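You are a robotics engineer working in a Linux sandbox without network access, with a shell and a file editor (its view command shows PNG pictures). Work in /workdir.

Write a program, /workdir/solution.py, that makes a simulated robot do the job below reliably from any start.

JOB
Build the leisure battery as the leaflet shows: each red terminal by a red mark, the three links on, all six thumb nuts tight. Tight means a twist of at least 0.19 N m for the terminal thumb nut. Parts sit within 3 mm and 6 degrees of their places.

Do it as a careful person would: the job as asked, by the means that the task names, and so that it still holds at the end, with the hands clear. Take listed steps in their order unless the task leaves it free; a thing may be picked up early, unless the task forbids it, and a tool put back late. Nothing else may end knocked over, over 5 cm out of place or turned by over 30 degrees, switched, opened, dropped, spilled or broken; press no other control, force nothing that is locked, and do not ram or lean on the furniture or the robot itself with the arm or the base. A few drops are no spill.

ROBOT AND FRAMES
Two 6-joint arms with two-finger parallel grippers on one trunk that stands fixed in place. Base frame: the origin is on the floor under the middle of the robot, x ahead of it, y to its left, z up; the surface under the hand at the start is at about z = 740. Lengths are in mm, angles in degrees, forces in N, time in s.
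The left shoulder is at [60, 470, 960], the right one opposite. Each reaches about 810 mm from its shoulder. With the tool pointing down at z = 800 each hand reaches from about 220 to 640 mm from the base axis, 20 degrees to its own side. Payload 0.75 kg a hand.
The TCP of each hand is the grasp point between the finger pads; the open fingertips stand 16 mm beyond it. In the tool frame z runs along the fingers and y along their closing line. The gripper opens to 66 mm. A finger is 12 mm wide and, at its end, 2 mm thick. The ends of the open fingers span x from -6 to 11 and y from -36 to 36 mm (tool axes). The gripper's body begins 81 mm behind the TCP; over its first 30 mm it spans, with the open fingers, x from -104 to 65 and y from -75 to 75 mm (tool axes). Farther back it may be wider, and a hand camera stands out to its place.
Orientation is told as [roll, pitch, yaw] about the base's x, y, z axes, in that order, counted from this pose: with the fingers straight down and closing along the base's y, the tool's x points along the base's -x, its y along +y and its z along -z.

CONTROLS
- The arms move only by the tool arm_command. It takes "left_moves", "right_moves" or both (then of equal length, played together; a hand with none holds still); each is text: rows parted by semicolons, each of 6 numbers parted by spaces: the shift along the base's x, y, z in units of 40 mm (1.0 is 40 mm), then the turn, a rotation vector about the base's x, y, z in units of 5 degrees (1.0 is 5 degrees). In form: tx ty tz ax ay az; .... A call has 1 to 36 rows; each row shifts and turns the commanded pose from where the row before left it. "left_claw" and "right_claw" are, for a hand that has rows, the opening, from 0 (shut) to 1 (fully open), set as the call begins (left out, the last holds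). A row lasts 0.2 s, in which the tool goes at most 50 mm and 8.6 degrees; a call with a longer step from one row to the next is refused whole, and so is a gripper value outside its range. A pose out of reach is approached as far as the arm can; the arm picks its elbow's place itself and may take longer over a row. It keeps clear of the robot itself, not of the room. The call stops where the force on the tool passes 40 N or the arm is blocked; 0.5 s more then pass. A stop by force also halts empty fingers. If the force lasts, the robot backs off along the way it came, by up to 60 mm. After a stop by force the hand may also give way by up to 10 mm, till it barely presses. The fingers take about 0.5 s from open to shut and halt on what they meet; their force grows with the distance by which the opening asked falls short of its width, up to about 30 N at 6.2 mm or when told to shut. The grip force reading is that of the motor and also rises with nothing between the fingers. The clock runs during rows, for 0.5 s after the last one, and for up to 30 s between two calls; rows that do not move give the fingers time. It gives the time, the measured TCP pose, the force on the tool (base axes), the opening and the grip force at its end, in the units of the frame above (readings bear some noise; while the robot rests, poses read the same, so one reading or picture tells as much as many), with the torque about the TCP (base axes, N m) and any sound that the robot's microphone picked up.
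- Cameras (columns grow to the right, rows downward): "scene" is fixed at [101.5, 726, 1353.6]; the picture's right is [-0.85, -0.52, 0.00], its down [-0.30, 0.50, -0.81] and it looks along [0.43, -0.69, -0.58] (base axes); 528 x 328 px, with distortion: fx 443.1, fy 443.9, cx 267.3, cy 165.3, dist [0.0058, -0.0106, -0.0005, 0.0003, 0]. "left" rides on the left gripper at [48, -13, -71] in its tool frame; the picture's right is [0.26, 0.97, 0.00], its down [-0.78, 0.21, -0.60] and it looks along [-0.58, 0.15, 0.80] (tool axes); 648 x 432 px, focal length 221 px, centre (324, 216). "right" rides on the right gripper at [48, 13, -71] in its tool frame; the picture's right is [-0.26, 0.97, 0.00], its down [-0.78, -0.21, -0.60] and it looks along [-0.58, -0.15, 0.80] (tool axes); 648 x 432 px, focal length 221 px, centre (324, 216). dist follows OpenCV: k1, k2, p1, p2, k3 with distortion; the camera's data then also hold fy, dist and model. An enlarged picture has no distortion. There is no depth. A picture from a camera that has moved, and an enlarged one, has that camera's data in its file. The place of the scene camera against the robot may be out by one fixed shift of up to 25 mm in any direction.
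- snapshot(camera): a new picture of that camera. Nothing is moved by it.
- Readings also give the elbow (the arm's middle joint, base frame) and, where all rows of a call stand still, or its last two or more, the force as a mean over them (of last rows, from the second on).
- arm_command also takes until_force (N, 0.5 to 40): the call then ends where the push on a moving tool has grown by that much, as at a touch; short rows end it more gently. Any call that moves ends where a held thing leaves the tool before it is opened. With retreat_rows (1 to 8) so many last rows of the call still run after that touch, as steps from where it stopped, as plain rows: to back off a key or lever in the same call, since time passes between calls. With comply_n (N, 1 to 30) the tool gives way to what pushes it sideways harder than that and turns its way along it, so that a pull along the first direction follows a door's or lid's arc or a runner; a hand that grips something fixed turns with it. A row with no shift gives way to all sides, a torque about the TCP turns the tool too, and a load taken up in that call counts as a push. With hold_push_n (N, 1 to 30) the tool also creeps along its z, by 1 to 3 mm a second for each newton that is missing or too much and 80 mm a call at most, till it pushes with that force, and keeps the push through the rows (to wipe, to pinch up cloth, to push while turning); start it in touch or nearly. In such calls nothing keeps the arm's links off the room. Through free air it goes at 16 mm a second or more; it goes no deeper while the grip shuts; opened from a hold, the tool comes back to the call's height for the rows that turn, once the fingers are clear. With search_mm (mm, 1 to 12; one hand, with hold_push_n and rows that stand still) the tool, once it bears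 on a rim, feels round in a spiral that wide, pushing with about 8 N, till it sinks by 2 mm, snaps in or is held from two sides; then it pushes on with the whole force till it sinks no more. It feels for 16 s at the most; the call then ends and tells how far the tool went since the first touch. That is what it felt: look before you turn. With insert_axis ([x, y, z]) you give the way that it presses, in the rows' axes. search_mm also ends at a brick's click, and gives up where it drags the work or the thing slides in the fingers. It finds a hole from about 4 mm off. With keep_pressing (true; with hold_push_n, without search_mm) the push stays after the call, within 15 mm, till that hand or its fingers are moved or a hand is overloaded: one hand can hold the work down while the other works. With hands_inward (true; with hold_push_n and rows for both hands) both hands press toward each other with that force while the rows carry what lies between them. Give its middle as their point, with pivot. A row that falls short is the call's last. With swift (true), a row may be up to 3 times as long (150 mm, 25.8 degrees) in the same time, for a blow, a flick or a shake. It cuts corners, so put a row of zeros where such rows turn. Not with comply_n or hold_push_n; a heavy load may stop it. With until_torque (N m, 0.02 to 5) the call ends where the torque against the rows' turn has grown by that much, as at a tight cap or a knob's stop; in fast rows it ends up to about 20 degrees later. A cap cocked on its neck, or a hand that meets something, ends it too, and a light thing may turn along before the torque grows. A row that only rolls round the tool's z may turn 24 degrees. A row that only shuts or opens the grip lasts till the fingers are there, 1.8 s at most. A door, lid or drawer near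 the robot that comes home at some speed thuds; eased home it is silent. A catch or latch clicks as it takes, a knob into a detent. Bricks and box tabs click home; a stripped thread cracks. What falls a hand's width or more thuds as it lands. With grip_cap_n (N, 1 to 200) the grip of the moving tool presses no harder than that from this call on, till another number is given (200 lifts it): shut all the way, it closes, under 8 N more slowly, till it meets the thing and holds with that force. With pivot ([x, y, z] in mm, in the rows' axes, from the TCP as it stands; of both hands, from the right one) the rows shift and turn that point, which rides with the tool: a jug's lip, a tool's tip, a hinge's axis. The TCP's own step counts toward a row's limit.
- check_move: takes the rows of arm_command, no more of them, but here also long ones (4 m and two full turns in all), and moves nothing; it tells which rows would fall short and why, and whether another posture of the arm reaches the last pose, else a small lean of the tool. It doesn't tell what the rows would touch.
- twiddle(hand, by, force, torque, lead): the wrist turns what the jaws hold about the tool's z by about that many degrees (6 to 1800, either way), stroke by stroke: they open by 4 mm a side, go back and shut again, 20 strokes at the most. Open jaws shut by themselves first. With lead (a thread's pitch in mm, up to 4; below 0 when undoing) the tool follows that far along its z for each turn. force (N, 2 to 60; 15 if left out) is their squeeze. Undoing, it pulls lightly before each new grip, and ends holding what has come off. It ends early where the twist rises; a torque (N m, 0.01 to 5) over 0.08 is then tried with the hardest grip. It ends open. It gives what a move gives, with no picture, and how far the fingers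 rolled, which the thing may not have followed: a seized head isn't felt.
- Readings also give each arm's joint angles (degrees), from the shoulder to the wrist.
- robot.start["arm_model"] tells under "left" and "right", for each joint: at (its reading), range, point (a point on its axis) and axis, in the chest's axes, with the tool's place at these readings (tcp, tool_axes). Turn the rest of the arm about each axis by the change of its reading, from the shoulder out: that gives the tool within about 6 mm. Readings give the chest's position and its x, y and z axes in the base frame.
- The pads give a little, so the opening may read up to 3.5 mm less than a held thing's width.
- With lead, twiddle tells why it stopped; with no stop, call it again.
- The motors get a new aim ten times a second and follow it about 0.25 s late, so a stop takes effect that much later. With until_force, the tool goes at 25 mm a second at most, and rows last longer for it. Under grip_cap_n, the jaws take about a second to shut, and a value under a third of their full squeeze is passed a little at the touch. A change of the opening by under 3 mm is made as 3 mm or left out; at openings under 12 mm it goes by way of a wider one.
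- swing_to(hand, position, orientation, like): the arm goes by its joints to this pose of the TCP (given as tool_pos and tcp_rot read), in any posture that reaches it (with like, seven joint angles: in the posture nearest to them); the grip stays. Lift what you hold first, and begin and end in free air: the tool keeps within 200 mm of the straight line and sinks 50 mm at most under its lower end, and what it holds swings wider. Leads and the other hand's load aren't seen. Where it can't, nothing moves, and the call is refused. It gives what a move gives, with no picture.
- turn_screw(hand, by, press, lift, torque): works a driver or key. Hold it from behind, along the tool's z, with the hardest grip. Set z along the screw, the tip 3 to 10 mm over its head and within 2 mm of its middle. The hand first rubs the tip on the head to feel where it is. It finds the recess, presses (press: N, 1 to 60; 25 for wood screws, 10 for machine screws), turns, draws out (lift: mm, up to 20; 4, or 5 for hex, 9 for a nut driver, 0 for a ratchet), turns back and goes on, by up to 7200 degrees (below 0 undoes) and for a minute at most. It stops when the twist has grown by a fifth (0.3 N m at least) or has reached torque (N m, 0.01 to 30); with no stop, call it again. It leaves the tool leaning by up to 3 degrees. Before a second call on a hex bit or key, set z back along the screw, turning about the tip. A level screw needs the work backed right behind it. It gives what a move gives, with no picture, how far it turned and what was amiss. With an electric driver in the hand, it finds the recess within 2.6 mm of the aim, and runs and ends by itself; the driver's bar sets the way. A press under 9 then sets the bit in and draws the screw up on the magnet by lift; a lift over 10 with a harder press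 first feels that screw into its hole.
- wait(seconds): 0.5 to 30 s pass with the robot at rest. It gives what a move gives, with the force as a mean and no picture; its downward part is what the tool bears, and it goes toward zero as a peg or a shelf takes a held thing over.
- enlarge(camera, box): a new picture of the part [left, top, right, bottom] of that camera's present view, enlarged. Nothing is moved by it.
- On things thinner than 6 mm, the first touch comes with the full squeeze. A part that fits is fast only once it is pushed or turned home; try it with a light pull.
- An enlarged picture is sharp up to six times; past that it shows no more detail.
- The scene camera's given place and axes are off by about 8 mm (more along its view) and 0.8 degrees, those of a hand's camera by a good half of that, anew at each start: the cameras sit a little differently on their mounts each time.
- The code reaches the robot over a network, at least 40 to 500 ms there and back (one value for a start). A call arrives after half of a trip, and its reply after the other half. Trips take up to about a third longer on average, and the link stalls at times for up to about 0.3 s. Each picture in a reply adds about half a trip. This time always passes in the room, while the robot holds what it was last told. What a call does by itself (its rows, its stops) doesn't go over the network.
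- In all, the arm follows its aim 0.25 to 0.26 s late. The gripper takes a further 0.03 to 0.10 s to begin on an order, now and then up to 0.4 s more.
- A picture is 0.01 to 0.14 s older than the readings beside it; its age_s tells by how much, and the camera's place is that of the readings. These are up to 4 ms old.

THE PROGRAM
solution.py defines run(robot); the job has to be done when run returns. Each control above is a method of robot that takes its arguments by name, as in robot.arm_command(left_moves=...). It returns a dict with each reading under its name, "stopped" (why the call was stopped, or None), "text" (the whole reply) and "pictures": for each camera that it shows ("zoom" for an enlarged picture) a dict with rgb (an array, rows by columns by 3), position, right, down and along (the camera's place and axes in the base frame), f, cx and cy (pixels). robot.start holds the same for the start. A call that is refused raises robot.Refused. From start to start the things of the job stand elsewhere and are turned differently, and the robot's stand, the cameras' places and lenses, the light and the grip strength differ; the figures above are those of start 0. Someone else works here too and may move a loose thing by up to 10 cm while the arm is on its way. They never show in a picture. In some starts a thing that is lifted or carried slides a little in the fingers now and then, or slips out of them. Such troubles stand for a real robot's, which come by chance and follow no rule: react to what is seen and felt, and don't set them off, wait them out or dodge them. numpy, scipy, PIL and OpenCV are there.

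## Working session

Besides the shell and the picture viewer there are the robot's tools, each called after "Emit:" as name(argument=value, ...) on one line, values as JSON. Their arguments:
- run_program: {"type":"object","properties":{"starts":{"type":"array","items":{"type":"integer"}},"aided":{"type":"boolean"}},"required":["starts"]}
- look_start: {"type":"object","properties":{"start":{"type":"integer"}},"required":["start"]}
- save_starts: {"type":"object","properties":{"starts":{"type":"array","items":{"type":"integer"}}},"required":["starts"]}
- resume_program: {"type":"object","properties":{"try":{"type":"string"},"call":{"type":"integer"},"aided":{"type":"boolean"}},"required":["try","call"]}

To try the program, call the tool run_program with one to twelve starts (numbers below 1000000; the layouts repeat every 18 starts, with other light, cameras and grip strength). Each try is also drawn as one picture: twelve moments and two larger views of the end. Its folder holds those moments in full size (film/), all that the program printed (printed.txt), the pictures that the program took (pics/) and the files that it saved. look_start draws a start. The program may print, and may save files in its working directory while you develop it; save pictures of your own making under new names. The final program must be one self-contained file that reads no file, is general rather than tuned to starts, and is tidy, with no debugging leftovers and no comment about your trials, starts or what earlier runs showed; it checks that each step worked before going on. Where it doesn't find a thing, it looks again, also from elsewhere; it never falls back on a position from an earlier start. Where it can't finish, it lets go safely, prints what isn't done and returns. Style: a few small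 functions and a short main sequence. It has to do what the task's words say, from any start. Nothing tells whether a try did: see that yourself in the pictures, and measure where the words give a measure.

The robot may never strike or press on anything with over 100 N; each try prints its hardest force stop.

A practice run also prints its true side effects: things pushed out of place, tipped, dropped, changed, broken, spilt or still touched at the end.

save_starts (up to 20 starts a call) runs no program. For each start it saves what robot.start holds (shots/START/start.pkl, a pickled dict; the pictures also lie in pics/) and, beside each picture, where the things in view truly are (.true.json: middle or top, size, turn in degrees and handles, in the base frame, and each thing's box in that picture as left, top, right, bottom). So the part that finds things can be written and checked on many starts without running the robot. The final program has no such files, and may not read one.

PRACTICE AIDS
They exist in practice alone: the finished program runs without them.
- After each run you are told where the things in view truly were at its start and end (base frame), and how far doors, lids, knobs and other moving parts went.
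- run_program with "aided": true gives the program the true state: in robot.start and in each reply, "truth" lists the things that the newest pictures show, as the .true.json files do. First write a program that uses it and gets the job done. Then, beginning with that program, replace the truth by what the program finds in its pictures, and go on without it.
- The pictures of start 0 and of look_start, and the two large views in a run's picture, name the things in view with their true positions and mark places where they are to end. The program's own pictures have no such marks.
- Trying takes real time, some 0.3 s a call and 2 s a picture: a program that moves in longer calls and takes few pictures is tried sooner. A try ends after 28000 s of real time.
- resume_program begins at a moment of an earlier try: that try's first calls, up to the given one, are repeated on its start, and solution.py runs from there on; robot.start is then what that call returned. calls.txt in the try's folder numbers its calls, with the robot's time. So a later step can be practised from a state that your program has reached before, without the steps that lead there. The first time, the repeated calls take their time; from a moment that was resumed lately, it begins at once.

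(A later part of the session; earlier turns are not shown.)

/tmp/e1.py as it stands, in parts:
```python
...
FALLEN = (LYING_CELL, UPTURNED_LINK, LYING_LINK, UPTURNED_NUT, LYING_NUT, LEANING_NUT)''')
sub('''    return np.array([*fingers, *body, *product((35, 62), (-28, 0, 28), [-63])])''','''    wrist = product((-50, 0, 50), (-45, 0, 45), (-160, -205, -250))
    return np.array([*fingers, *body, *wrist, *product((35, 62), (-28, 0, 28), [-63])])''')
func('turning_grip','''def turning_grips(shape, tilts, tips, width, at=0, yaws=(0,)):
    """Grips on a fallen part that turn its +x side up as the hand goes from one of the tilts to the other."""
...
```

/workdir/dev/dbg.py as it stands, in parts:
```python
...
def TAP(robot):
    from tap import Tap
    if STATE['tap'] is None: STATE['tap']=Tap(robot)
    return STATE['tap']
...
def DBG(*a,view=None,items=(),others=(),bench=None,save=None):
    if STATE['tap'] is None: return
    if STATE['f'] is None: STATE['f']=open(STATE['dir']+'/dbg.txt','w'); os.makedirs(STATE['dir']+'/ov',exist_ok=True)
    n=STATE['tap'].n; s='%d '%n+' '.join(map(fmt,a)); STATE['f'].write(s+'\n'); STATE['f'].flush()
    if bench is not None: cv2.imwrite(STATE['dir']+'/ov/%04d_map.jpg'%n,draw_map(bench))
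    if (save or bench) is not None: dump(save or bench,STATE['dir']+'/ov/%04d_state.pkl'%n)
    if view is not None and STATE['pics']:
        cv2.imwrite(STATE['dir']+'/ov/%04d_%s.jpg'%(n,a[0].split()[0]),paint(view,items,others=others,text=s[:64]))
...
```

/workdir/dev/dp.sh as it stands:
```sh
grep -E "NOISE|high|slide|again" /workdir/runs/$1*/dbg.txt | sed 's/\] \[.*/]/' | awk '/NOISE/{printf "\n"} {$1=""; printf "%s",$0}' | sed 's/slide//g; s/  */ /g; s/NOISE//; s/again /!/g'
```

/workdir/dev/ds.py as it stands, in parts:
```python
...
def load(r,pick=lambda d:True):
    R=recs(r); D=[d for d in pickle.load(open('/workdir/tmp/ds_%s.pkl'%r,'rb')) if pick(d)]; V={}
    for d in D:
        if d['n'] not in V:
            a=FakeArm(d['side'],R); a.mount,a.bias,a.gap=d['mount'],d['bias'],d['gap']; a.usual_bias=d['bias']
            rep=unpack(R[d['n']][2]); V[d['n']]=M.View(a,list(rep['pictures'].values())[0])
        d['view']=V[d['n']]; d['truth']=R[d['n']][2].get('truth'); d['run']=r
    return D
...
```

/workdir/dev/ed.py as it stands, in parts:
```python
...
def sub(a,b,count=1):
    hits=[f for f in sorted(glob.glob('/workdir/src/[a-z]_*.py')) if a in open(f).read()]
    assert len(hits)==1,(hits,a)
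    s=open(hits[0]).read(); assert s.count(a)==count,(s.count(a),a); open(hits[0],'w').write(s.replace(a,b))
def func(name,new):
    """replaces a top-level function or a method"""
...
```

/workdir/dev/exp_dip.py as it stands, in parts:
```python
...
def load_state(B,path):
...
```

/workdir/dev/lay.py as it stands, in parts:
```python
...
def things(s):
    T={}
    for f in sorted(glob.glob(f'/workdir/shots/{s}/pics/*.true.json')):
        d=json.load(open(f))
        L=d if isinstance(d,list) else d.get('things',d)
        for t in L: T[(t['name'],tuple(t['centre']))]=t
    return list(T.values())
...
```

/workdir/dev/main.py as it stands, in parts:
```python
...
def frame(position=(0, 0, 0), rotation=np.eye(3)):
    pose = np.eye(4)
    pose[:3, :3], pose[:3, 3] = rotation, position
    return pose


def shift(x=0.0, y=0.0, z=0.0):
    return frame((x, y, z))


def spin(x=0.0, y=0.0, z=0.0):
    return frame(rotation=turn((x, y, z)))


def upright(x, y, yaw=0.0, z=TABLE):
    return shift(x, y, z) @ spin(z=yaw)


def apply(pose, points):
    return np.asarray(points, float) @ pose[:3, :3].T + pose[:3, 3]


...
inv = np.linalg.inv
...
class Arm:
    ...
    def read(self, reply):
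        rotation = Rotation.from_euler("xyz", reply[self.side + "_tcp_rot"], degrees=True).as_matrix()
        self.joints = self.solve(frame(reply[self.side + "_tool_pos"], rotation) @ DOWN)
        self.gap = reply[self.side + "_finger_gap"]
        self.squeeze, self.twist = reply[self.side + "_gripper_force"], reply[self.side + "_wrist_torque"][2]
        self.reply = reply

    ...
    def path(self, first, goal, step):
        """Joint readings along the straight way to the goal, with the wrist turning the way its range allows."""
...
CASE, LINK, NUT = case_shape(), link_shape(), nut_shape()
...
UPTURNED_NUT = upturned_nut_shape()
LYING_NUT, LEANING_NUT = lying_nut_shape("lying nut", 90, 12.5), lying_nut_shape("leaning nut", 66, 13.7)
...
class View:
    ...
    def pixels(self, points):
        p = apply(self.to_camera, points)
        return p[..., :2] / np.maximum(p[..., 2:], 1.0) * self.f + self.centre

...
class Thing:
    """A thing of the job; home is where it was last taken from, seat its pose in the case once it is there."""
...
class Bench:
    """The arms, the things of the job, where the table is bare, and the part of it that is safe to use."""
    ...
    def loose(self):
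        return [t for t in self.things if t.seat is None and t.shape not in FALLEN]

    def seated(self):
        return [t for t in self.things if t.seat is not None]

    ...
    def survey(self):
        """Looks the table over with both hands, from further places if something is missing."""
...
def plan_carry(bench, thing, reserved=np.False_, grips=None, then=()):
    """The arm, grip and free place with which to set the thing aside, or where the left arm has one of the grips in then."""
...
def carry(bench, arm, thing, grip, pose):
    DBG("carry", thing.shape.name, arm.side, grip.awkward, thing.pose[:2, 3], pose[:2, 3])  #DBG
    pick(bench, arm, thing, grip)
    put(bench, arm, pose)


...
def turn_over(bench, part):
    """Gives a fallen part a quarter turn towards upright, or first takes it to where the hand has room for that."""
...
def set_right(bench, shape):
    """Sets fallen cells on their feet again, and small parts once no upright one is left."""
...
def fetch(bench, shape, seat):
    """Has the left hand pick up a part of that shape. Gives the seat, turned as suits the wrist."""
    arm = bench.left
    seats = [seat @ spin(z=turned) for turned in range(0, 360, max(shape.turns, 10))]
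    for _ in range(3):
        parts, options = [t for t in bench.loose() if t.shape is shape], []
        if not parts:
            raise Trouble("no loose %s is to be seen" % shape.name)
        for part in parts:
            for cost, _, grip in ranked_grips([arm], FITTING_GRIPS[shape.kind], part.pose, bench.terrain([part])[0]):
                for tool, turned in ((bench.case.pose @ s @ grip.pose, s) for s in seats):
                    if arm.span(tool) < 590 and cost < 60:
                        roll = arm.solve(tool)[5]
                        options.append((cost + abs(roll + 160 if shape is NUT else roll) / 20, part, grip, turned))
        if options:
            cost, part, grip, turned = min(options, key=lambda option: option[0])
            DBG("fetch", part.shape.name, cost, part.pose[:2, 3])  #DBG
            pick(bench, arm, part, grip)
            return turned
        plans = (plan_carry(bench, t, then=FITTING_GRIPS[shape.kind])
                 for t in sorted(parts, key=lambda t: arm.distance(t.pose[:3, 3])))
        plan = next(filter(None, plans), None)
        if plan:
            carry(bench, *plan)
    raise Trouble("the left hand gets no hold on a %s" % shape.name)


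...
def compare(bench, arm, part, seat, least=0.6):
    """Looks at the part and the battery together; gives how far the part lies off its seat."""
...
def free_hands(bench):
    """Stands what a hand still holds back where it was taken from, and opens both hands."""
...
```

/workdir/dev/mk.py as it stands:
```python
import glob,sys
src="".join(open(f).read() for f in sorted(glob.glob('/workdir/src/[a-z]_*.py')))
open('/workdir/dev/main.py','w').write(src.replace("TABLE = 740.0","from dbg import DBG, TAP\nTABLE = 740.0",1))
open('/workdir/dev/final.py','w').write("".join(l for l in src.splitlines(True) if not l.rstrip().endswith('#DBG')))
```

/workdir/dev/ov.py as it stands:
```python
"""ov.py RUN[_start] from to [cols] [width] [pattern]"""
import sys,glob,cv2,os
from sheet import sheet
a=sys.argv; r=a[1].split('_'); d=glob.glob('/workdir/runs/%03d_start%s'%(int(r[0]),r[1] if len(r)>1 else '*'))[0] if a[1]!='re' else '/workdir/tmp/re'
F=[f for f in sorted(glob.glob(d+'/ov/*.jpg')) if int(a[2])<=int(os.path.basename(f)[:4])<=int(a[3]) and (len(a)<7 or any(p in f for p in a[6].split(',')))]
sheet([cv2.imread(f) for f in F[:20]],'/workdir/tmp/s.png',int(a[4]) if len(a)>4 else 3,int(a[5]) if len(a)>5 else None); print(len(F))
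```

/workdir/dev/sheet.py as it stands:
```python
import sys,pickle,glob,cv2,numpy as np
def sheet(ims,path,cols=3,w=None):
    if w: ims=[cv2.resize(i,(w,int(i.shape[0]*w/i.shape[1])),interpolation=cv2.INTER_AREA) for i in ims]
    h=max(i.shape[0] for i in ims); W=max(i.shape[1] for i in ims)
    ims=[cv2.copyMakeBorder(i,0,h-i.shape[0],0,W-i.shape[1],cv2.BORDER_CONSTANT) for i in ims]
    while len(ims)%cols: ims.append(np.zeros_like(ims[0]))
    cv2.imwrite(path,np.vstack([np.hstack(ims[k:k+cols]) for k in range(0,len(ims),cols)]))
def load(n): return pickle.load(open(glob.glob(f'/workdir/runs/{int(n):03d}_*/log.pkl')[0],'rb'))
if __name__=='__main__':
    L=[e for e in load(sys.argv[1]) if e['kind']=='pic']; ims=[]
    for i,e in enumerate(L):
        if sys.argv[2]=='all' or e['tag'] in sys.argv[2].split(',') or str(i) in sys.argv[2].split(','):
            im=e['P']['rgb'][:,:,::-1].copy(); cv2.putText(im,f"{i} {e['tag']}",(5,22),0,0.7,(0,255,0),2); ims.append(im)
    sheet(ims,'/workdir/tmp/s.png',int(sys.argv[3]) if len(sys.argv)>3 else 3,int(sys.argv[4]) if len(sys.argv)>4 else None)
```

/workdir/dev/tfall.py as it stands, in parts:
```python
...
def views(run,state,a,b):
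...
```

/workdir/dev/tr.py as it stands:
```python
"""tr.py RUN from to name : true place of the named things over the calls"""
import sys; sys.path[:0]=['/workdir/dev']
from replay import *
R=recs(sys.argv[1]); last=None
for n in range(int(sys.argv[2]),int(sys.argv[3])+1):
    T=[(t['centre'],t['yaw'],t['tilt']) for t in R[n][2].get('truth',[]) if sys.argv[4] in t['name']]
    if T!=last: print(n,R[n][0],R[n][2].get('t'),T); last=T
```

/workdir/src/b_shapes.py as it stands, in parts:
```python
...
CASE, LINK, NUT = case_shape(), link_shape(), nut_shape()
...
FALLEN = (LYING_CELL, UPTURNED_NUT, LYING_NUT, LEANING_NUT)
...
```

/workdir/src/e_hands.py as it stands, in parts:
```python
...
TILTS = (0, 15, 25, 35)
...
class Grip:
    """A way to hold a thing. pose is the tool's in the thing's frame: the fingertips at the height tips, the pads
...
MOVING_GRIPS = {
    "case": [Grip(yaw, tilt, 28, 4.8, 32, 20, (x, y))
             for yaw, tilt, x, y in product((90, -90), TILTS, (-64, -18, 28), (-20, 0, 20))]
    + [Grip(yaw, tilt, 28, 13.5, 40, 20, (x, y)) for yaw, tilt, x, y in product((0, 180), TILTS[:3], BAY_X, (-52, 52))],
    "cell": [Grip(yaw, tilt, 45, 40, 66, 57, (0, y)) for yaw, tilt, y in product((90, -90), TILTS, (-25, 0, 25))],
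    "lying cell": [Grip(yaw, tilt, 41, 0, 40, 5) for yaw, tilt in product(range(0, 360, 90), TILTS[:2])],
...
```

```bash
cd /workdir/dev; python3 - <<'E'
s=open('/tmp/e1.py').read()
s=s[:s.index("func('turning_grip'")].replace("(-160, -205, -250)","(-160, -215)")
s+='''
func('turning_grip',\'\'\'def turning_grips(shape, angle, tips, width, at=0, yaws=(0,)):
    """Grips on a fallen part that raise its +x side by the angle as the hand tilts over from one side to the other."""
    grips = []
    for yaw, (facing, tilt) in product(yaws, ((0, -34), (180, 45))):
        pivot = spin(z=yaw) @ shift(at, 0, 12)
        pose, grip = pivot @ spin(y=-angle) @ inv(pivot), Grip(yaw + facing, tilt, tips, width, width + 18, 24, pivot[:2, 3])
        grip.landing, grip.awkward = shift(z=-apply(pose, shape.edges[:, :3])[:, 2].min()) @ pose, 0
        grips.append(grip)
    return grips
\'\'\')
import re
f='/workdir/src/e_hands.py'; t=open(f).read()
a=t.index('TURNING_GRIPS = {'); b=t.index('POST = np')
t=t[:a]+\'\'\'MOVING_GRIPS["upturned link"] = [Grip(yaw, tilt, 4, 18, 38, 12) for yaw, tilt in product((0, 180), TILTS)]
MOVING_GRIPS["lying link"] = [Grip(yaw, tilt, 3, 16, 36, 18, (11, 0)) for yaw, tilt in ((0, -15), (0, -30), (180, 15), (180, 30))]
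TURNING_GRIPS = {
    UPTURNED_LINK: turning_grips(UPTURNED_LINK, 106, 3, 18, 24, (0, 180)), LYING_LINK: turning_grips(LYING_LINK, 79, 2.5, 16, 11),
    UPTURNED_NUT: turning_grips(UPTURNED_NUT, 79, 1.5, 25, 0, range(0, 360, 30)),
    LYING_NUT: turning_grips(LYING_NUT, 79, 3, 25), LEANING_NUT: turning_grips(LEANING_NUT, 66, 4, 25)}
\'\'\'+t[b:]
open(f,'w').write(t)
sub(\'\'\'        parts = [(t.shape, t.seat) for t in self.seated() if t is not without]\'\'\',\'\'\'        parts = [(t.shape, frame(t.seat[:3, 3]) if t.shape is NUT else t.seat) for t in self.seated() if t is not without]\'\'\')
sub("battery.share < 0.65 or","battery.share < 0.55 or")
sub("def compare(bench, arm, part, seat, least=0.6):","def compare(bench, arm, part, seat, least=0.5):")
'''
open('/tmp/e1.py','w').write(s)
E
python3 /tmp/e1.py && cd .. && python3 dev/mk.py && python3 dev/tfall.py 43_123 runs/043_start123/ov/0463_state.pkl 467 535 link
```

```text
link 6.4s; upturned link 5.4s; lying link 49.1s; 40
[321.2  -0.5] 69 upturned link 0.94/72 | upturned link 0.90/72 | upturned link 0.90/72 | upturned link 0.88/72
[768.  -61.7] 77 lying link 0.89/76
[740.6 514.8] -91 lying link 0.80/76
[]
```

```bash
cd /workdir; cat > dev/exp_link.py <<'E'
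from exp_dip import *
import pickle,glob
def start(robot,run,n):
    robot=TAP(robot); B=Bench(robot); S=sorted(glob.glob('/workdir/runs/%s/ov/*state.pkl'%run))
    load_state(B,[f for f in S if int(f[-14:-10])<=n][-1]); B.once_bare|=pickle.load(open(S[0],'rb'))['bare']
    for a in B.arms: a.read(robot.start)
    return B
def tell(B,word='copper'):
    r=max((a.reply for a in B.arms),key=lambda r:r['t']); DBG('TRUTH',[(t['centre'],t['yaw'],t['tilt']) for t in r.get('truth',[]) if word in t['name']])
def lay(B,link,angle=80):
    """stands an upright link on its edge"""
    G=[]
    for yaw in (90,-90):
        for first,last in ((-34,45),(45,-34)):
            g=Grip(yaw,first,3.5,16,36,18,spin(z=yaw)[:2,0]*np.sign(first)*1.5); p=spin(z=yaw)@shift(z=8)@spin(y=first-last)@shift(z=-8)@spin(z=-yaw)
            g.landing=shift(z=-apply(p,LINK.edges[:,:3])[:,2].min())@p; G.append(g)
    carry(B,*plan_carry(B,link,grips=G))
E
cat > solution.py <<'E'
import sys; sys.path[:0]=['/workdir/dev']
from exp_link import *
def run(robot):
    B=start(robot,'043_start123',463)
    B.survey(); set_right(B,LINK); tell(B)
    link=[t for t in B.loose() if t.shape is LINK][0]
    lay(B,link); B.survey(); tell(B)
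E
sed -i 's/((5.8, 0, 14), "yellow", 9, 0.06), nudges=3)/((5.8, 0, 14), "yellow", 9, 0.09), nudges=2)/' src/b_shapes.py; python3 dev/mk.py; sed -n 460,466p runs/043_start123/calls.txt | cut -c1-150
```

```text
460 707.1 s enlarge
461 710.0 s arm_command
462 711.3 s arm_command
463 711.4 s enlarge
464 713.4 s arm_command
465 714.3 s arm_command
466 714.4 s enlarge
```

Emit:
resume_program(try="043_start123", call=463, aided=true)

```text
start 123: the program crashed; ended at 909 s after 119 calls; force stops 1, the hardest at 45 N; side effects: none; picture: runs/045_start123/film.png
truly, at the start (base frame, mm): cell case middle [426.0, 100.0, 764.0], turned 92.0 degrees; minus end cell middle [488.0, 404.0, 791.0], turned -111.0 degrees; link cell middle [627.0, 428.0, 789.0], turned 119.0 degrees; link cell middle [361.0, 296.0, 789.0], turned 19.0 degrees; plus end cell middle [593.0, 141.0, 791.0], turned 42.0 degrees; copper cell link middle [436.0, -87.0, 746.0], turned 141.0 degrees; copper cell link middle [507.0, -150.0, 746.0], turned -96.0 degrees; copper cell link middle [548.0, -55.0, 746.0], turned -26.0 degrees; terminal thumb nut middle [411.0, -172.0, 751.0], turned -7.0 degrees; terminal thumb nut middle [411.0, -241.0, 751.0], turned 98.0 degrees; terminal thumb nut middle [386.0, -290.0, 751.0], turned 6.0 degrees; terminal thumb nut middle [504.0, -220.0, 751.0], turned 61.0 degrees; terminal thumb nut middle [590.0, -287.0, 751.0], turned -146.0 degrees; terminal thumb nut middle [649.0, -179.0, 751.0], turned -146.0 degrees; large burner lid middle [430.0, -390.0, 747.0], turned -90.0 degrees; small burner crown middle [416.0, -477.0, 750.0], turned -130.0 degrees
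truly, at the end (base frame, mm): cell case middle [368.0, 238.0, 764.0], turned 91.0 degrees; link cell middle [369.0, 242.0, 796.0], turned 91.0 degrees; plus end cell middle [368.0, 289.0, 798.0], turned -89.0 degrees; copper cell link middle [398.0, 219.0, 837.0], turned -90.0 degrees; copper cell link middle [365.0, -3.0, 746.0], turned -23.0 degrees; terminal thumb nut middle [411.0, -172.0, 751.0], turned -7.0 degrees; terminal thumb nut middle [411.0, -241.0, 751.0], turned 98.0 degrees; terminal thumb nut middle [386.0, -290.0, 751.0], turned 6.0 degrees; terminal thumb nut middle [504.0, -220.0, 751.0], turned 61.0 degrees; terminal thumb nut middle [590.0, -287.0, 751.0], turned -146.0 degrees; terminal thumb nut middle [649.0, -179.0, 751.0], turned -146.0 degrees; small burner crown middle [416.0, -477.0, 750.0], turned -130.0 degrees; large burner lid middle [430.0, -390.0, 747.0], turned -90.0 degrees; pan support middle [565.0, -440.0, 764.0], turned -95.0 degrees
Traceback (most recent call last):
  File "solution.py", line 7, in run
    lay(B,link); B.survey(); tell(B)
    ~~~^^^^^^^^
  File "/workdir/dev/exp_link.py", line 17, in lay
    carry(B,*plan_carry(B,link,grips=G))
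    ~~~~~^^^^^^^^^^^^^^^^^^^^^^^^^^^^^^^
TypeError: Value after * must be an iterable, not NoneType
```

```bash
cd /workdir; cut -c1-220 runs/045_start123/dbg.txt; python3 dev/ov.py 45_123 0 200 3 520 locate,put
```

```text
29 survey 3 16 case 373 236 90; nut 505 -223 0; nut 387 -292 -0; nut 412 -173 0; nut 413 -244 0; nut 591 -290 0; upturned link 321 -0 69; lying nut 648 -182 174; [-0.5  0.  -0.2  0.7 -1.6  0.2] [ 0.1 -0.3  0.5 -1.3 -0.7 
29 carry upturned link left 0.00 [321.1  -0.1] [360.   0.]
31 reach left [-1.8  1.7 -1.5] [ 0.1 -0.3  0.1] [ 0.1  0.3 -0.9 -0.3  0.5  0.3]
32 locate upturned link 0.92 72 [ 1.2  1.5 -0.5] [-0.3 -0.4]
33 reach left [1.  0.3 1. ] [-0.1 -0.2 -0.1] [ 0.1 -0.1  0.4 -0.1 -0.5  0.1]
34 locate upturned link 0.85 72 [0.6 0.  0.4] [-0.3 -0.2]
35 reach left [ 1.  -0.2 -0.3] [ 0.2  0.1 -0.2] [ 0.1 -0.  -0.1 -0.   0.3 -0.1]
36 grasp upturned link 17.10 32.60 [ 0.6  0.3 -0. ]
39 reach left [0.4 1.1 0.5] [-0.   0.1 -0.1] [ 0.1 -0.1  0.3 -0.  -0.1  0. ]
40 put 0.91 56 [ 0.7 -0.3  0.5] 0.89
73 survey 4 16 case 373 236 90; nut 505 -223 -0; nut 388 -292 -0; nut 412 -242 -0; nut 413 -175 -0; nut 591 -290 1; nut 650 -182 -0; upturned link 363 -3 158; [-0.5  0.  -0.2  0.7 -1.6  0.2] [ 0.1 -0.3  0.5 -1.3 -0.7 -2.
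73 carry upturned link right 0 [363.2  -2.9] [399.1 -15.7]
75 reach right [ 0.1 -0.3  1. ] [0.2 0.  0.1] [-0.1  0.2 -0.2  0.1  0.1  0. ]
76 locate upturned link 0.86 72 [ 1.6 -0.  -0.7] [-0.1  0.3]
77 reach right [-1.7  1.6 -1.4] [-0.5 -0.1  0.4] [ 0.  -0.2  0.1 -0.3 -0.3  0.3]
78 reach right [ 0.6 -0.4  0. ] [ 0.2 -0.1 -0.3] [ 0.1  0.1 -0.1  0.   0.2 -0.2]
79 locate upturned link 0.86 72 [-2.8  1.7  2. ] [ 0.9 -0.3]
80 reach right [ 1.3 -1.1  0. ] [ 0.1  0.  -0.1] [0.1 0.  0.2 0.1 0.1 0.1]
81 reach right [ 0.3  0.8 -1.4] [-0.1  0.2 -0. ] [ 0.1 -0.  -0.2  0.2  0.  -0.2]
82 grasp upturned link 17.10 33.00 [ 0.3  1.  -1.3]
85 reach right [ 0.2 -1.5  0.8] [ 0.1 -0.3 -0.3] [-0.1  0.2 -0.5  0.2 -0.2 -0.6]
86 put 0.90 49 [-2.9 -1.  -0.7] 105.21
119 survey 5 16 case 373 236 90; nut 412 -174 0; nut 505 -223 -0; nut 412 -243 0; nut 388 -292 0; nut 650 -183 0; nut 591 -291 -0; link 368 -5 156; [-0.5  0.  -0.2  0.7 -1.6  0.2] [ 0.1 -0.3  0.5 -1.3 -0.7 -2.7]
119 TRUTH [([342.0, 173.0, 837.0], 90.0, 0), ([398.0, 219.0, 837.0], -90.0, 0), ([365.0, -3.0, 746.0], -23.0, 0)]
6
```

View /workdir/tmp/s.png

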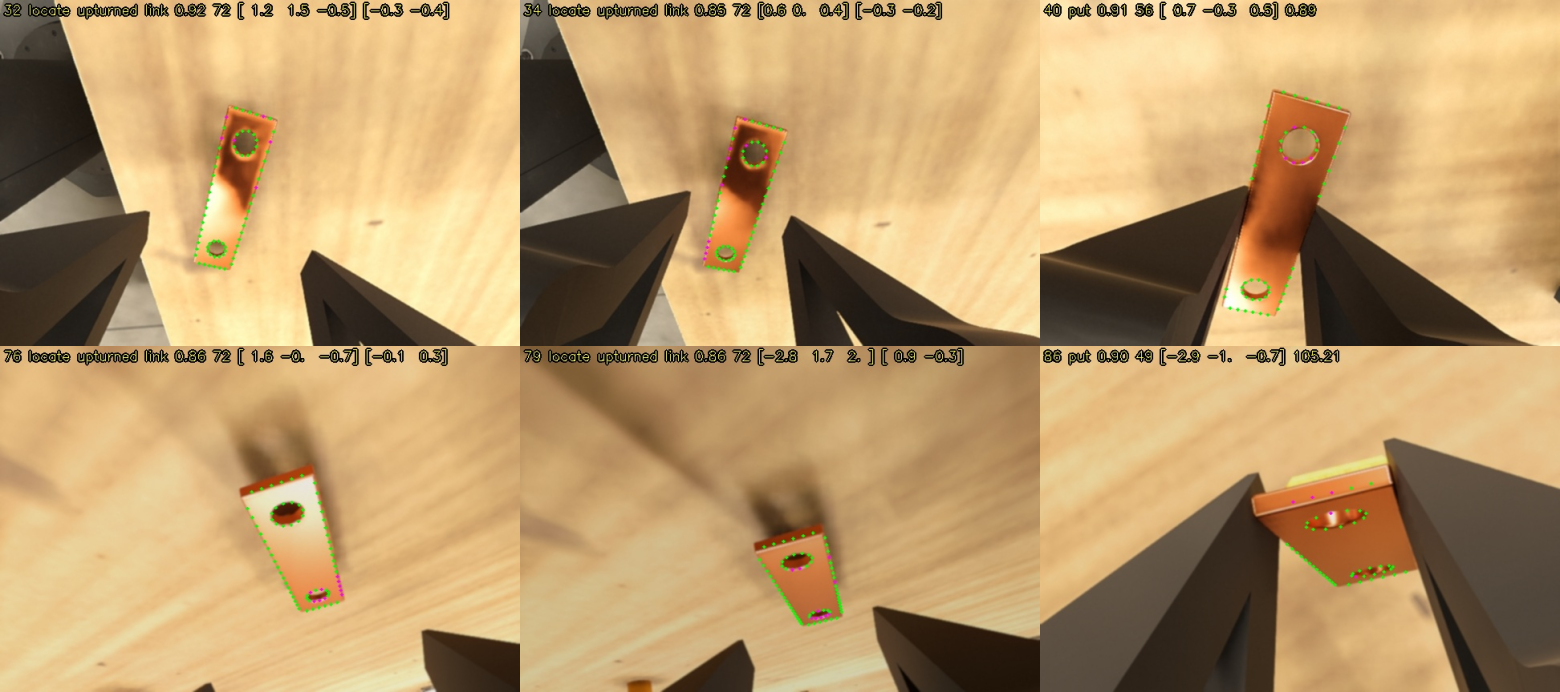

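```bash
cd /workdir; sed -i 's/oblong(0, 0, 11, (65.5, 17.4), "any", (18, 6), NEAR)/oblong(0, 0, 9.8, (65.5, 17.4), "any", (18, 6), NEAR)/' src/b_shapes.py; python3 dev/mk.py
python3 - <<'E'
f='/workdir/dev/exp_link.py'; s=open(f).read()
s=s.replace("    carry(B,*plan_carry(B,link,grips=G))\n","""    for _ in range(3):
        plan=plan_carry(B,link,grips=G)
        if plan: carry(B,*plan); B.things.remove(link); B.things.append(Thing(LYING_LINK,upright(*plan[3][:2,3]))); return
        plan=plan_carry(B,link,then=G)
        if not plan: DBG('NOPLAN'); return
        carry(B,*plan)
""")
open(f,'w').write(s)
E
cat > solution.py <<'E'
import sys; sys.path[:0]=['/workdir/dev']
from exp_link import *
def run(robot):
    robot=TAP(robot); B=Bench(robot); B.survey()
    for link in [t for t in B.loose() if t.shape is LINK]:
        try: lay(B,link)
        except Trouble as e: DBG('TROUBLE',e); free_hands(B)
    for k in range(6):
        B.survey(); tell(B)
        F=[t for t in B.things if t.shape in FALLEN and t.shape.kind=='link']
        if not F: break
        for t in F:
            try: turn_over(B,t); tell(B)
            except Trouble as e: DBG('TROUBLE',e); free_hands(B)
E
```

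```text
(no output)
```

Emit:
run_program(starts=[3,8], aided=true)

```text
start 3: the program ran to its end; ended at 263 s after 149 calls; force stops 0; side effects: none; picture: runs/046_start3/film.png
truly, at the start (base frame, mm): cell case middle [446.0, 179.0, 764.0], turned -104.0 degrees; minus end cell middle [266.0, 216.0, 791.0], turned 9.0 degrees; link cell middle [394.0, 456.0, 789.0], turned -115.0 degrees; link cell middle [240.0, 325.0, 789.0], turned -180.0 degrees; plus end cell middle [479.0, 351.0, 791.0], turned -85.0 degrees; copper cell link middle [317.0, 8.0, 746.0], turned -6.0 degrees; copper cell link middle [388.0, -45.0, 746.0], turned -92.0 degrees; copper cell link middle [495.0, 8.0, 746.0], turned 162.0 degrees; terminal thumb nut middle [272.0, -111.0, 751.0], turned 47.0 degrees; terminal thumb nut middle [293.0, -40.0, 751.0], turned 46.0 degrees; terminal thumb nut middle [386.0, -194.0, 751.0], turned 77.0 degrees; terminal thumb nut middle [431.0, -91.0, 751.0], turned 22.0 degrees; terminal thumb nut middle [506.0, -111.0, 751.0], turned -11.0 degrees; terminal thumb nut middle [563.0, 4.0, 751.0], turned -59.0 degrees; large burner lid middle [330.0, -290.0, 747.0], turned -90.0 degrees; pan support middle [465.0, -340.0, 764.0], turned -95.0 degrees
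truly, at the end (base frame, mm): cell case middle [446.0, 179.0, 764.0], turned -104.0 degrees; minus end cell middle [266.0, 216.0, 791.0], turned 9.0 degrees; link cell middle [394.0, 456.0, 789.0], turned -115.0 degrees; link cell middle [240.0, 325.0, 789.0], turned -180.0 degrees; plus end cell middle [479.0, 351.0, 791.0], turned -85.0 degrees; copper cell link middle [341.0, 23.0, 749.0], turned 84.0 degrees; copper cell link middle [396.0, -44.0, 749.0], turned -154.0 degrees; copper cell link middle [563.0, -108.0, 749.0], turned -111.0 degrees; terminal thumb nut middle [272.0, -111.0, 751.0], turned 47.0 degrees; terminal thumb nut middle [293.0, -40.0, 751.0], turned 46.0 degrees; terminal thumb nut middle [386.0, -194.0, 751.0], turned 77.0 degrees; terminal thumb nut middle [431.0, -91.0, 751.0], turned 22.0 degrees; terminal thumb nut middle [506.0, -111.0, 751.0], turned -11.0 degrees; terminal thumb nut middle [563.0, 4.0, 751.0], turned -59.0 degrees; small burner crown middle [316.0, -377.0, 750.0], turned -130.0 degrees; large burner lid middle [330.0, -290.0, 747.0], turned -90.0 degrees

start 8: the program ran to its end; ended at 200 s after 110 calls; force stops 0; side effects: none; picture: runs/046_start8/film.png
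truly, at the start (base frame, mm): cell case middle [421.0, 32.0, 764.0], turned -79.0 degrees; minus end cell middle [293.0, 351.0, 791.0], turned -154.0 degrees; link cell middle [524.0, 222.0, 789.0], turned -175.0 degrees; link cell middle [255.0, -54.0, 789.0], turned 86.0 degrees; plus end cell middle [508.0, 327.0, 791.0], turned -98.0 degrees; copper cell link middle [278.0, -149.0, 746.0], turned 53.0 degrees; copper cell link middle [378.0, -179.0, 746.0], turned -153.0 degrees; copper cell link middle [491.0, -159.0, 746.0], turned 123.0 degrees; terminal thumb nut middle [312.0, -306.0, 751.0], turned -153.0 degrees; terminal thumb nut middle [462.0, -323.0, 751.0], turned -149.0 degrees; terminal thumb nut middle [386.0, -279.0, 751.0], turned -154.0 degrees; terminal thumb nut middle [659.0, -235.0, 751.0], turned -159.0 degrees; terminal thumb nut middle [579.0, -226.0, 751.0], turned -85.0 degrees; large burner lid middle [330.0, -440.0, 747.0], turned -90.0 degrees; pan support middle [465.0, -490.0, 764.0], turned -95.0 degrees; small burner crown middle [316.0, -527.0, 750.0], turned -130.0 degrees
truly, at the end (base frame, mm): cell case middle [421.0, 32.0, 764.0], turned -79.0 degrees; minus end cell middle [293.0, 351.0, 791.0], turned -154.0 degrees; link cell middle [524.0, 222.0, 789.0], turned -175.0 degrees; link cell middle [255.0, -54.0, 789.0], turned 86.0 degrees; plus end cell middle [508.0, 327.0, 791.0], turned -98.0 degrees; copper cell link middle [277.0, -148.0, 746.0], turned 53.0 degrees; copper cell link middle [377.0, -177.0, 746.0], turned -153.0 degrees; copper cell link middle [253.0, 45.0, 746.0], turned -177.0 degrees; terminal thumb nut middle [312.0, -306.0, 751.0], turned -153.0 degrees; terminal thumb nut middle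 [246.0, -231.0, 751.0], turned -101.0 degrees; terminal thumb nut middle [462.0, -323.0, 751.0], turned -149.0 degrees; terminal thumb nut middle [386.0, -279.0, 751.0], turned -154.0 degrees; terminal thumb nut middle [659.0, -235.0, 751.0], turned -159.0 degrees; terminal thumb nut middle [579.0, -226.0, 751.0], turned -85.0 degrees; large burner lid middle [330.0, -440.0, 747.0], turned -90.0 degrees; small burner crown middle [316.0, -527.0, 750.0], turned -130.0 degrees
```

```bash
cd /workdir; for s in 3 8; do grep -v "reach" runs/046_start$s/dbg.txt | sed 's/nut [-0-9 ]*; //g; s/[a-z]* cell [-0-9 ]*; //g' | cut -c1-200; done
```

```text
28 survey 1 16 case 452 177 -104; link 499 7 162; link 322 7 174; link 393 -45 88; [ 0.1 -0.1 -0.2 -0.4 -1.7 -3.6] [ 0.   0.4 -0.7 -0.1 -1.8 -1.1]
28 carry link right 34.23 [499.5   7.1] [ 583.5 -110.4]
31 locate link 0.96 69 [2.4 2.5 0.3] [0.8 0.1]
33 locate link 0.98 50 [-0.6 -0.8 -2.2] [ 0.8 -0.4]
37 grasp link 15.00 26.30 [ 1.4  0.3 -2.6]
41 put 0.79 29 [ 1.2  1.  -1.4] 81.12
45 carry link right 34.23 [321.6   6.7] [355.8  23.2]
48 locate link 1.00 64 [7.9 2.  1.1] [-0.2  0. ]
51 locate link 0.91 54 [-0.8 -0.3 -0.8] [0.4 0.3]
56 grasp link 15.00 25.40 [ 0.9  1.6 -1.2]
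60 put 0.83 23 [-2.6  2.9 -1. ] 80.83
64 carry link right 34.23 [392.9 -45.2] [392.3 -41.1]
67 locate link 0.89 71 [4.5 8.1 1.2] [-0.1 -1.6]
69 locate link 0.94 54 [ 0.2  0.4 -1.6] [ 0.3 -1.1]
74 grasp link 15.00 26.10 [ 1.2 -0.4 -1.2]
78 put 0.83 29 [ 2.3  0.3 -2.2] 80.08
149 survey 2 40 case 452 178 -104; [ 0.1 -0.1 -0.2 -0.4 -1.7 -3.6] [ 0.   0.4 -0.7 -0.1 -1.8 -1.1]
149 TRUTH [([341.0, 23.0, 749.0], 84.0, 90), ([396.0, -44.0, 749.0], -154.0, 90), ([563.0, -108.0, 749.0], -111.0, 90)]
28 survey 1 16 case 428 31 -79; link 385 -181 27; link 284 -151 53; link 498 -159 122; [ 0.8  0.2 -0.4 -2.3 -1.4  2.3] [ 0.  -0.3  0.  -0.1 -2.4  1.3]
28 carry link right 34.23 [ 384.6 -180.8] [ 391.8 -180.4]
31 locate link 1.00 63 [1.9 2.2 0.6] [0.7 0.8]
33 locate link 0.98 47 [-0.4 -0.4 -0.8] [0.3 0.4]
36 grasp link 26.10 25.40 [ 0.6  0.5 -0.1]
36 TROUBLE the fingers missed the link
37 carry link right 34.23 [ 284.2 -150.8] [ 251.1 -295.8]
40 locate link 1.00 48 [ 9.8 12.2 -1.1] [-0.3  0.1]
42 locate link 0.96 47 [-0.2 -0.6 -0.1] [-0.   0.1]
45 grasp link 26.10 25.00 [ 0.9 -1.4 -0.1]
45 TROUBLE the fingers missed the link
46 carry link right 0.00 [ 497.9 -159.5] [264.  48.]
49 locate link 0.97 61 [ 4.1 12.2  2. ] [-0.2 -1.5]
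52 locate link 0.95 61 [ 0.4  0.2 -1.3] [-0.4  0.3]
57 grasp link 15.10 25.00 [-0.9  0.6 -1.1]
61 put 0.95 37 [ 0.8 -0.1  1.3] 0.81
65 carry link left 34.23 [264.  48.] [263.7 151.8]
70 locate link 0.93 68 [-4.7 -5.4 -1.1] [ 0.4 -0.2]
72 locate link 1.00 55 [-0.6 -0.2 -1.2] [ 0.6 -0.5]
80 grasp link 22.00 0.10 [ 14.8  -0.9 -18.5]
80 TROUBLE the fingers missed the link
110 survey 2 16 case 427 31 -79; link 384 -179 27; link 259 44 4; link 284 -149 54; leaning [ 0.8  0.2 -0.4 -2.3 -1.4  2.3] [ 0.  -0.3  0.  -0.1 -2.4  1.3]
110 TRUTH [([377.0, -177.0, 746.0], -153.0, 0), ([253.0, 45.0, 746.0], -177.0, 0)]
```

```bash
cd /workdir; sed -n 1,200p runs/046_start8/dbg.txt | awk '$1>=72 && $1<=81' | cut -c1-200; python3 dev/tr.py 46_8 30 47 copper | cut -c1-200;  python3 dev/ov.py 46_8 0 200 4 400 locate; cp tmp/s.png tmp/s1.png
cat > tmp/t1.py <<'E'
import sys; sys.path[:0]=['/workdir/dev']
from tfall import *
B,V,R=views('46_3','/workdir/runs/046_start3/ov/0028_state.pkl',80,150)
ims=[]
for c,yaw in (((341,23),84),((396,-44),-154),((563,-108),-111)):
  k=0
  for v in V:
    at=np.r_[c,749.]+(5,-1,0); p=v.pixels(at); d=np.linalg.norm(v.camera[:3,3]-at); r=int(55*v.f/d)
    if r<p[0]<v.rgb.shape[1]-r and r<p[1]<v.rgb.shape[0]-r and v.f>300 and v.clear[int(p[1]),int(p[0])] and k<6:
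        im=v.rgb[int(p[1])-r:int(p[1])+r,int(p[0])-r:int(p[0])+r]; k+=1
        ims.append(cv2.resize((im[:,:,::-1]*255).astype(np.uint8),(260,260),interpolation=cv2.INTER_CUBIC))
print(len(ims)); sheet(ims[:18],'/workdir/tmp/s.png',6)
E
python3 tmp/t1.py
```

```text
72 locate link 1.00 55 [-0.6 -0.2 -1.2] [ 0.6 -0.5]
73 reach left [ 13.2  -0.5 -19.3] [0.9 0.5 0. ] [-0.3 -3.9  1.   7.5 -0.4 -8.2]
74 reach left [ 13.6  -0.6 -19.2] [ 0.9  0.5 -0. ] [-0.3 -3.8  0.9  7.6 -0.5 -8.4]
75 reach left [ 13.7  -0.7 -19.1] [ 0.9  0.5 -0. ] [-0.3 -3.8  0.9  7.7 -0.5 -8.5]
76 reach left [ 14.   -0.8 -19.2] [ 0.9  0.6 -0. ] [-0.3 -3.8  0.9  7.4 -0.5 -8.2]
78 reach left [ 14.5   1.  -18.6] [ 0.9  0.7 -0.1] [-0.5 -3.8  1.   6.5 -0.5 -7.6]
79 reach left [ 14.7   0.9 -18.7] [ 0.9  0.7 -0.1] [-0.5 -3.8  0.9  6.6 -0.5 -7.7]
80 reach left [ 14.8   0.9 -18.6] [ 1.   0.7 -0.1] [-0.6 -3.8  0.9  6.5 -0.7 -7.7]
80 grasp link 22.00 0.10 [ 14.8  -0.9 -18.5]
80 TROUBLE the fingers missed the link
30 arm_command 62.1 [([378.0, -179.0, 746.0], -153.0, 0), ([491.0, -159.0, 746.0], 123.0, 0)]
31 enlarge None [([278.0, -149.0, 746.0], 53.0, 0), ([378.0, -179.0, 746.0], -153.0, 0), ([491.0, -159.0, 746.0], 123.0, 0)]
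35 arm_command 67.9 [([278.0, -149.0, 746.0], 53.0, 0), ([376.0, -178.0, 746.0], -153.0, 0), ([491.0, -159.0, 746.0], 123.0, 0)]
36 arm_command 69.4 [([278.0, -149.0, 746.0], 53.0, 0), ([373.0, -180.0, 746.0], -153.0, 0), ([491.0, -159.0, 746.0], 123.0, 0)]
37 arm_command 70.7 [([278.0, -149.0, 746.0], 53.0, 0), ([371.0, -180.0, 746.0], -153.0, 0), ([491.0, -159.0, 746.0], 123.0, 0)]
38 arm_command 75.2 [([278.0, -149.0, 746.0], 53.0, 0), ([377.0, -177.0, 746.0], -153.0, 0), ([491.0, -159.0, 746.0], 123.0, 0)]
44 arm_command 82.2 [([277.0, -150.0, 746.0], 53.0, 0), ([377.0, -177.0, 746.0], -153.0, 0), ([491.0, -159.0, 746.0], 123.0, 0)]
45 arm_command 83.8 [([274.0, -154.0, 747.0], 53.0, 0), ([377.0, -177.0, 746.0], -153.0, 0), ([491.0, -159.0, 746.0], 123.0, 0)]
46 arm_command 86.2 [([274.0, -154.0, 746.0], 53.0, 0), ([377.0, -177.0, 746.0], -153.0, 0), ([491.0, -159.0, 746.0], 123.0, 0)]
47 arm_command 97.0 [([277.0, -148.0, 746.0], 53.0, 0), ([377.0, -177.0, 746.0], -153.0, 0), ([491.0, -159.0, 746.0], 123.0, 0)]
8
8
```

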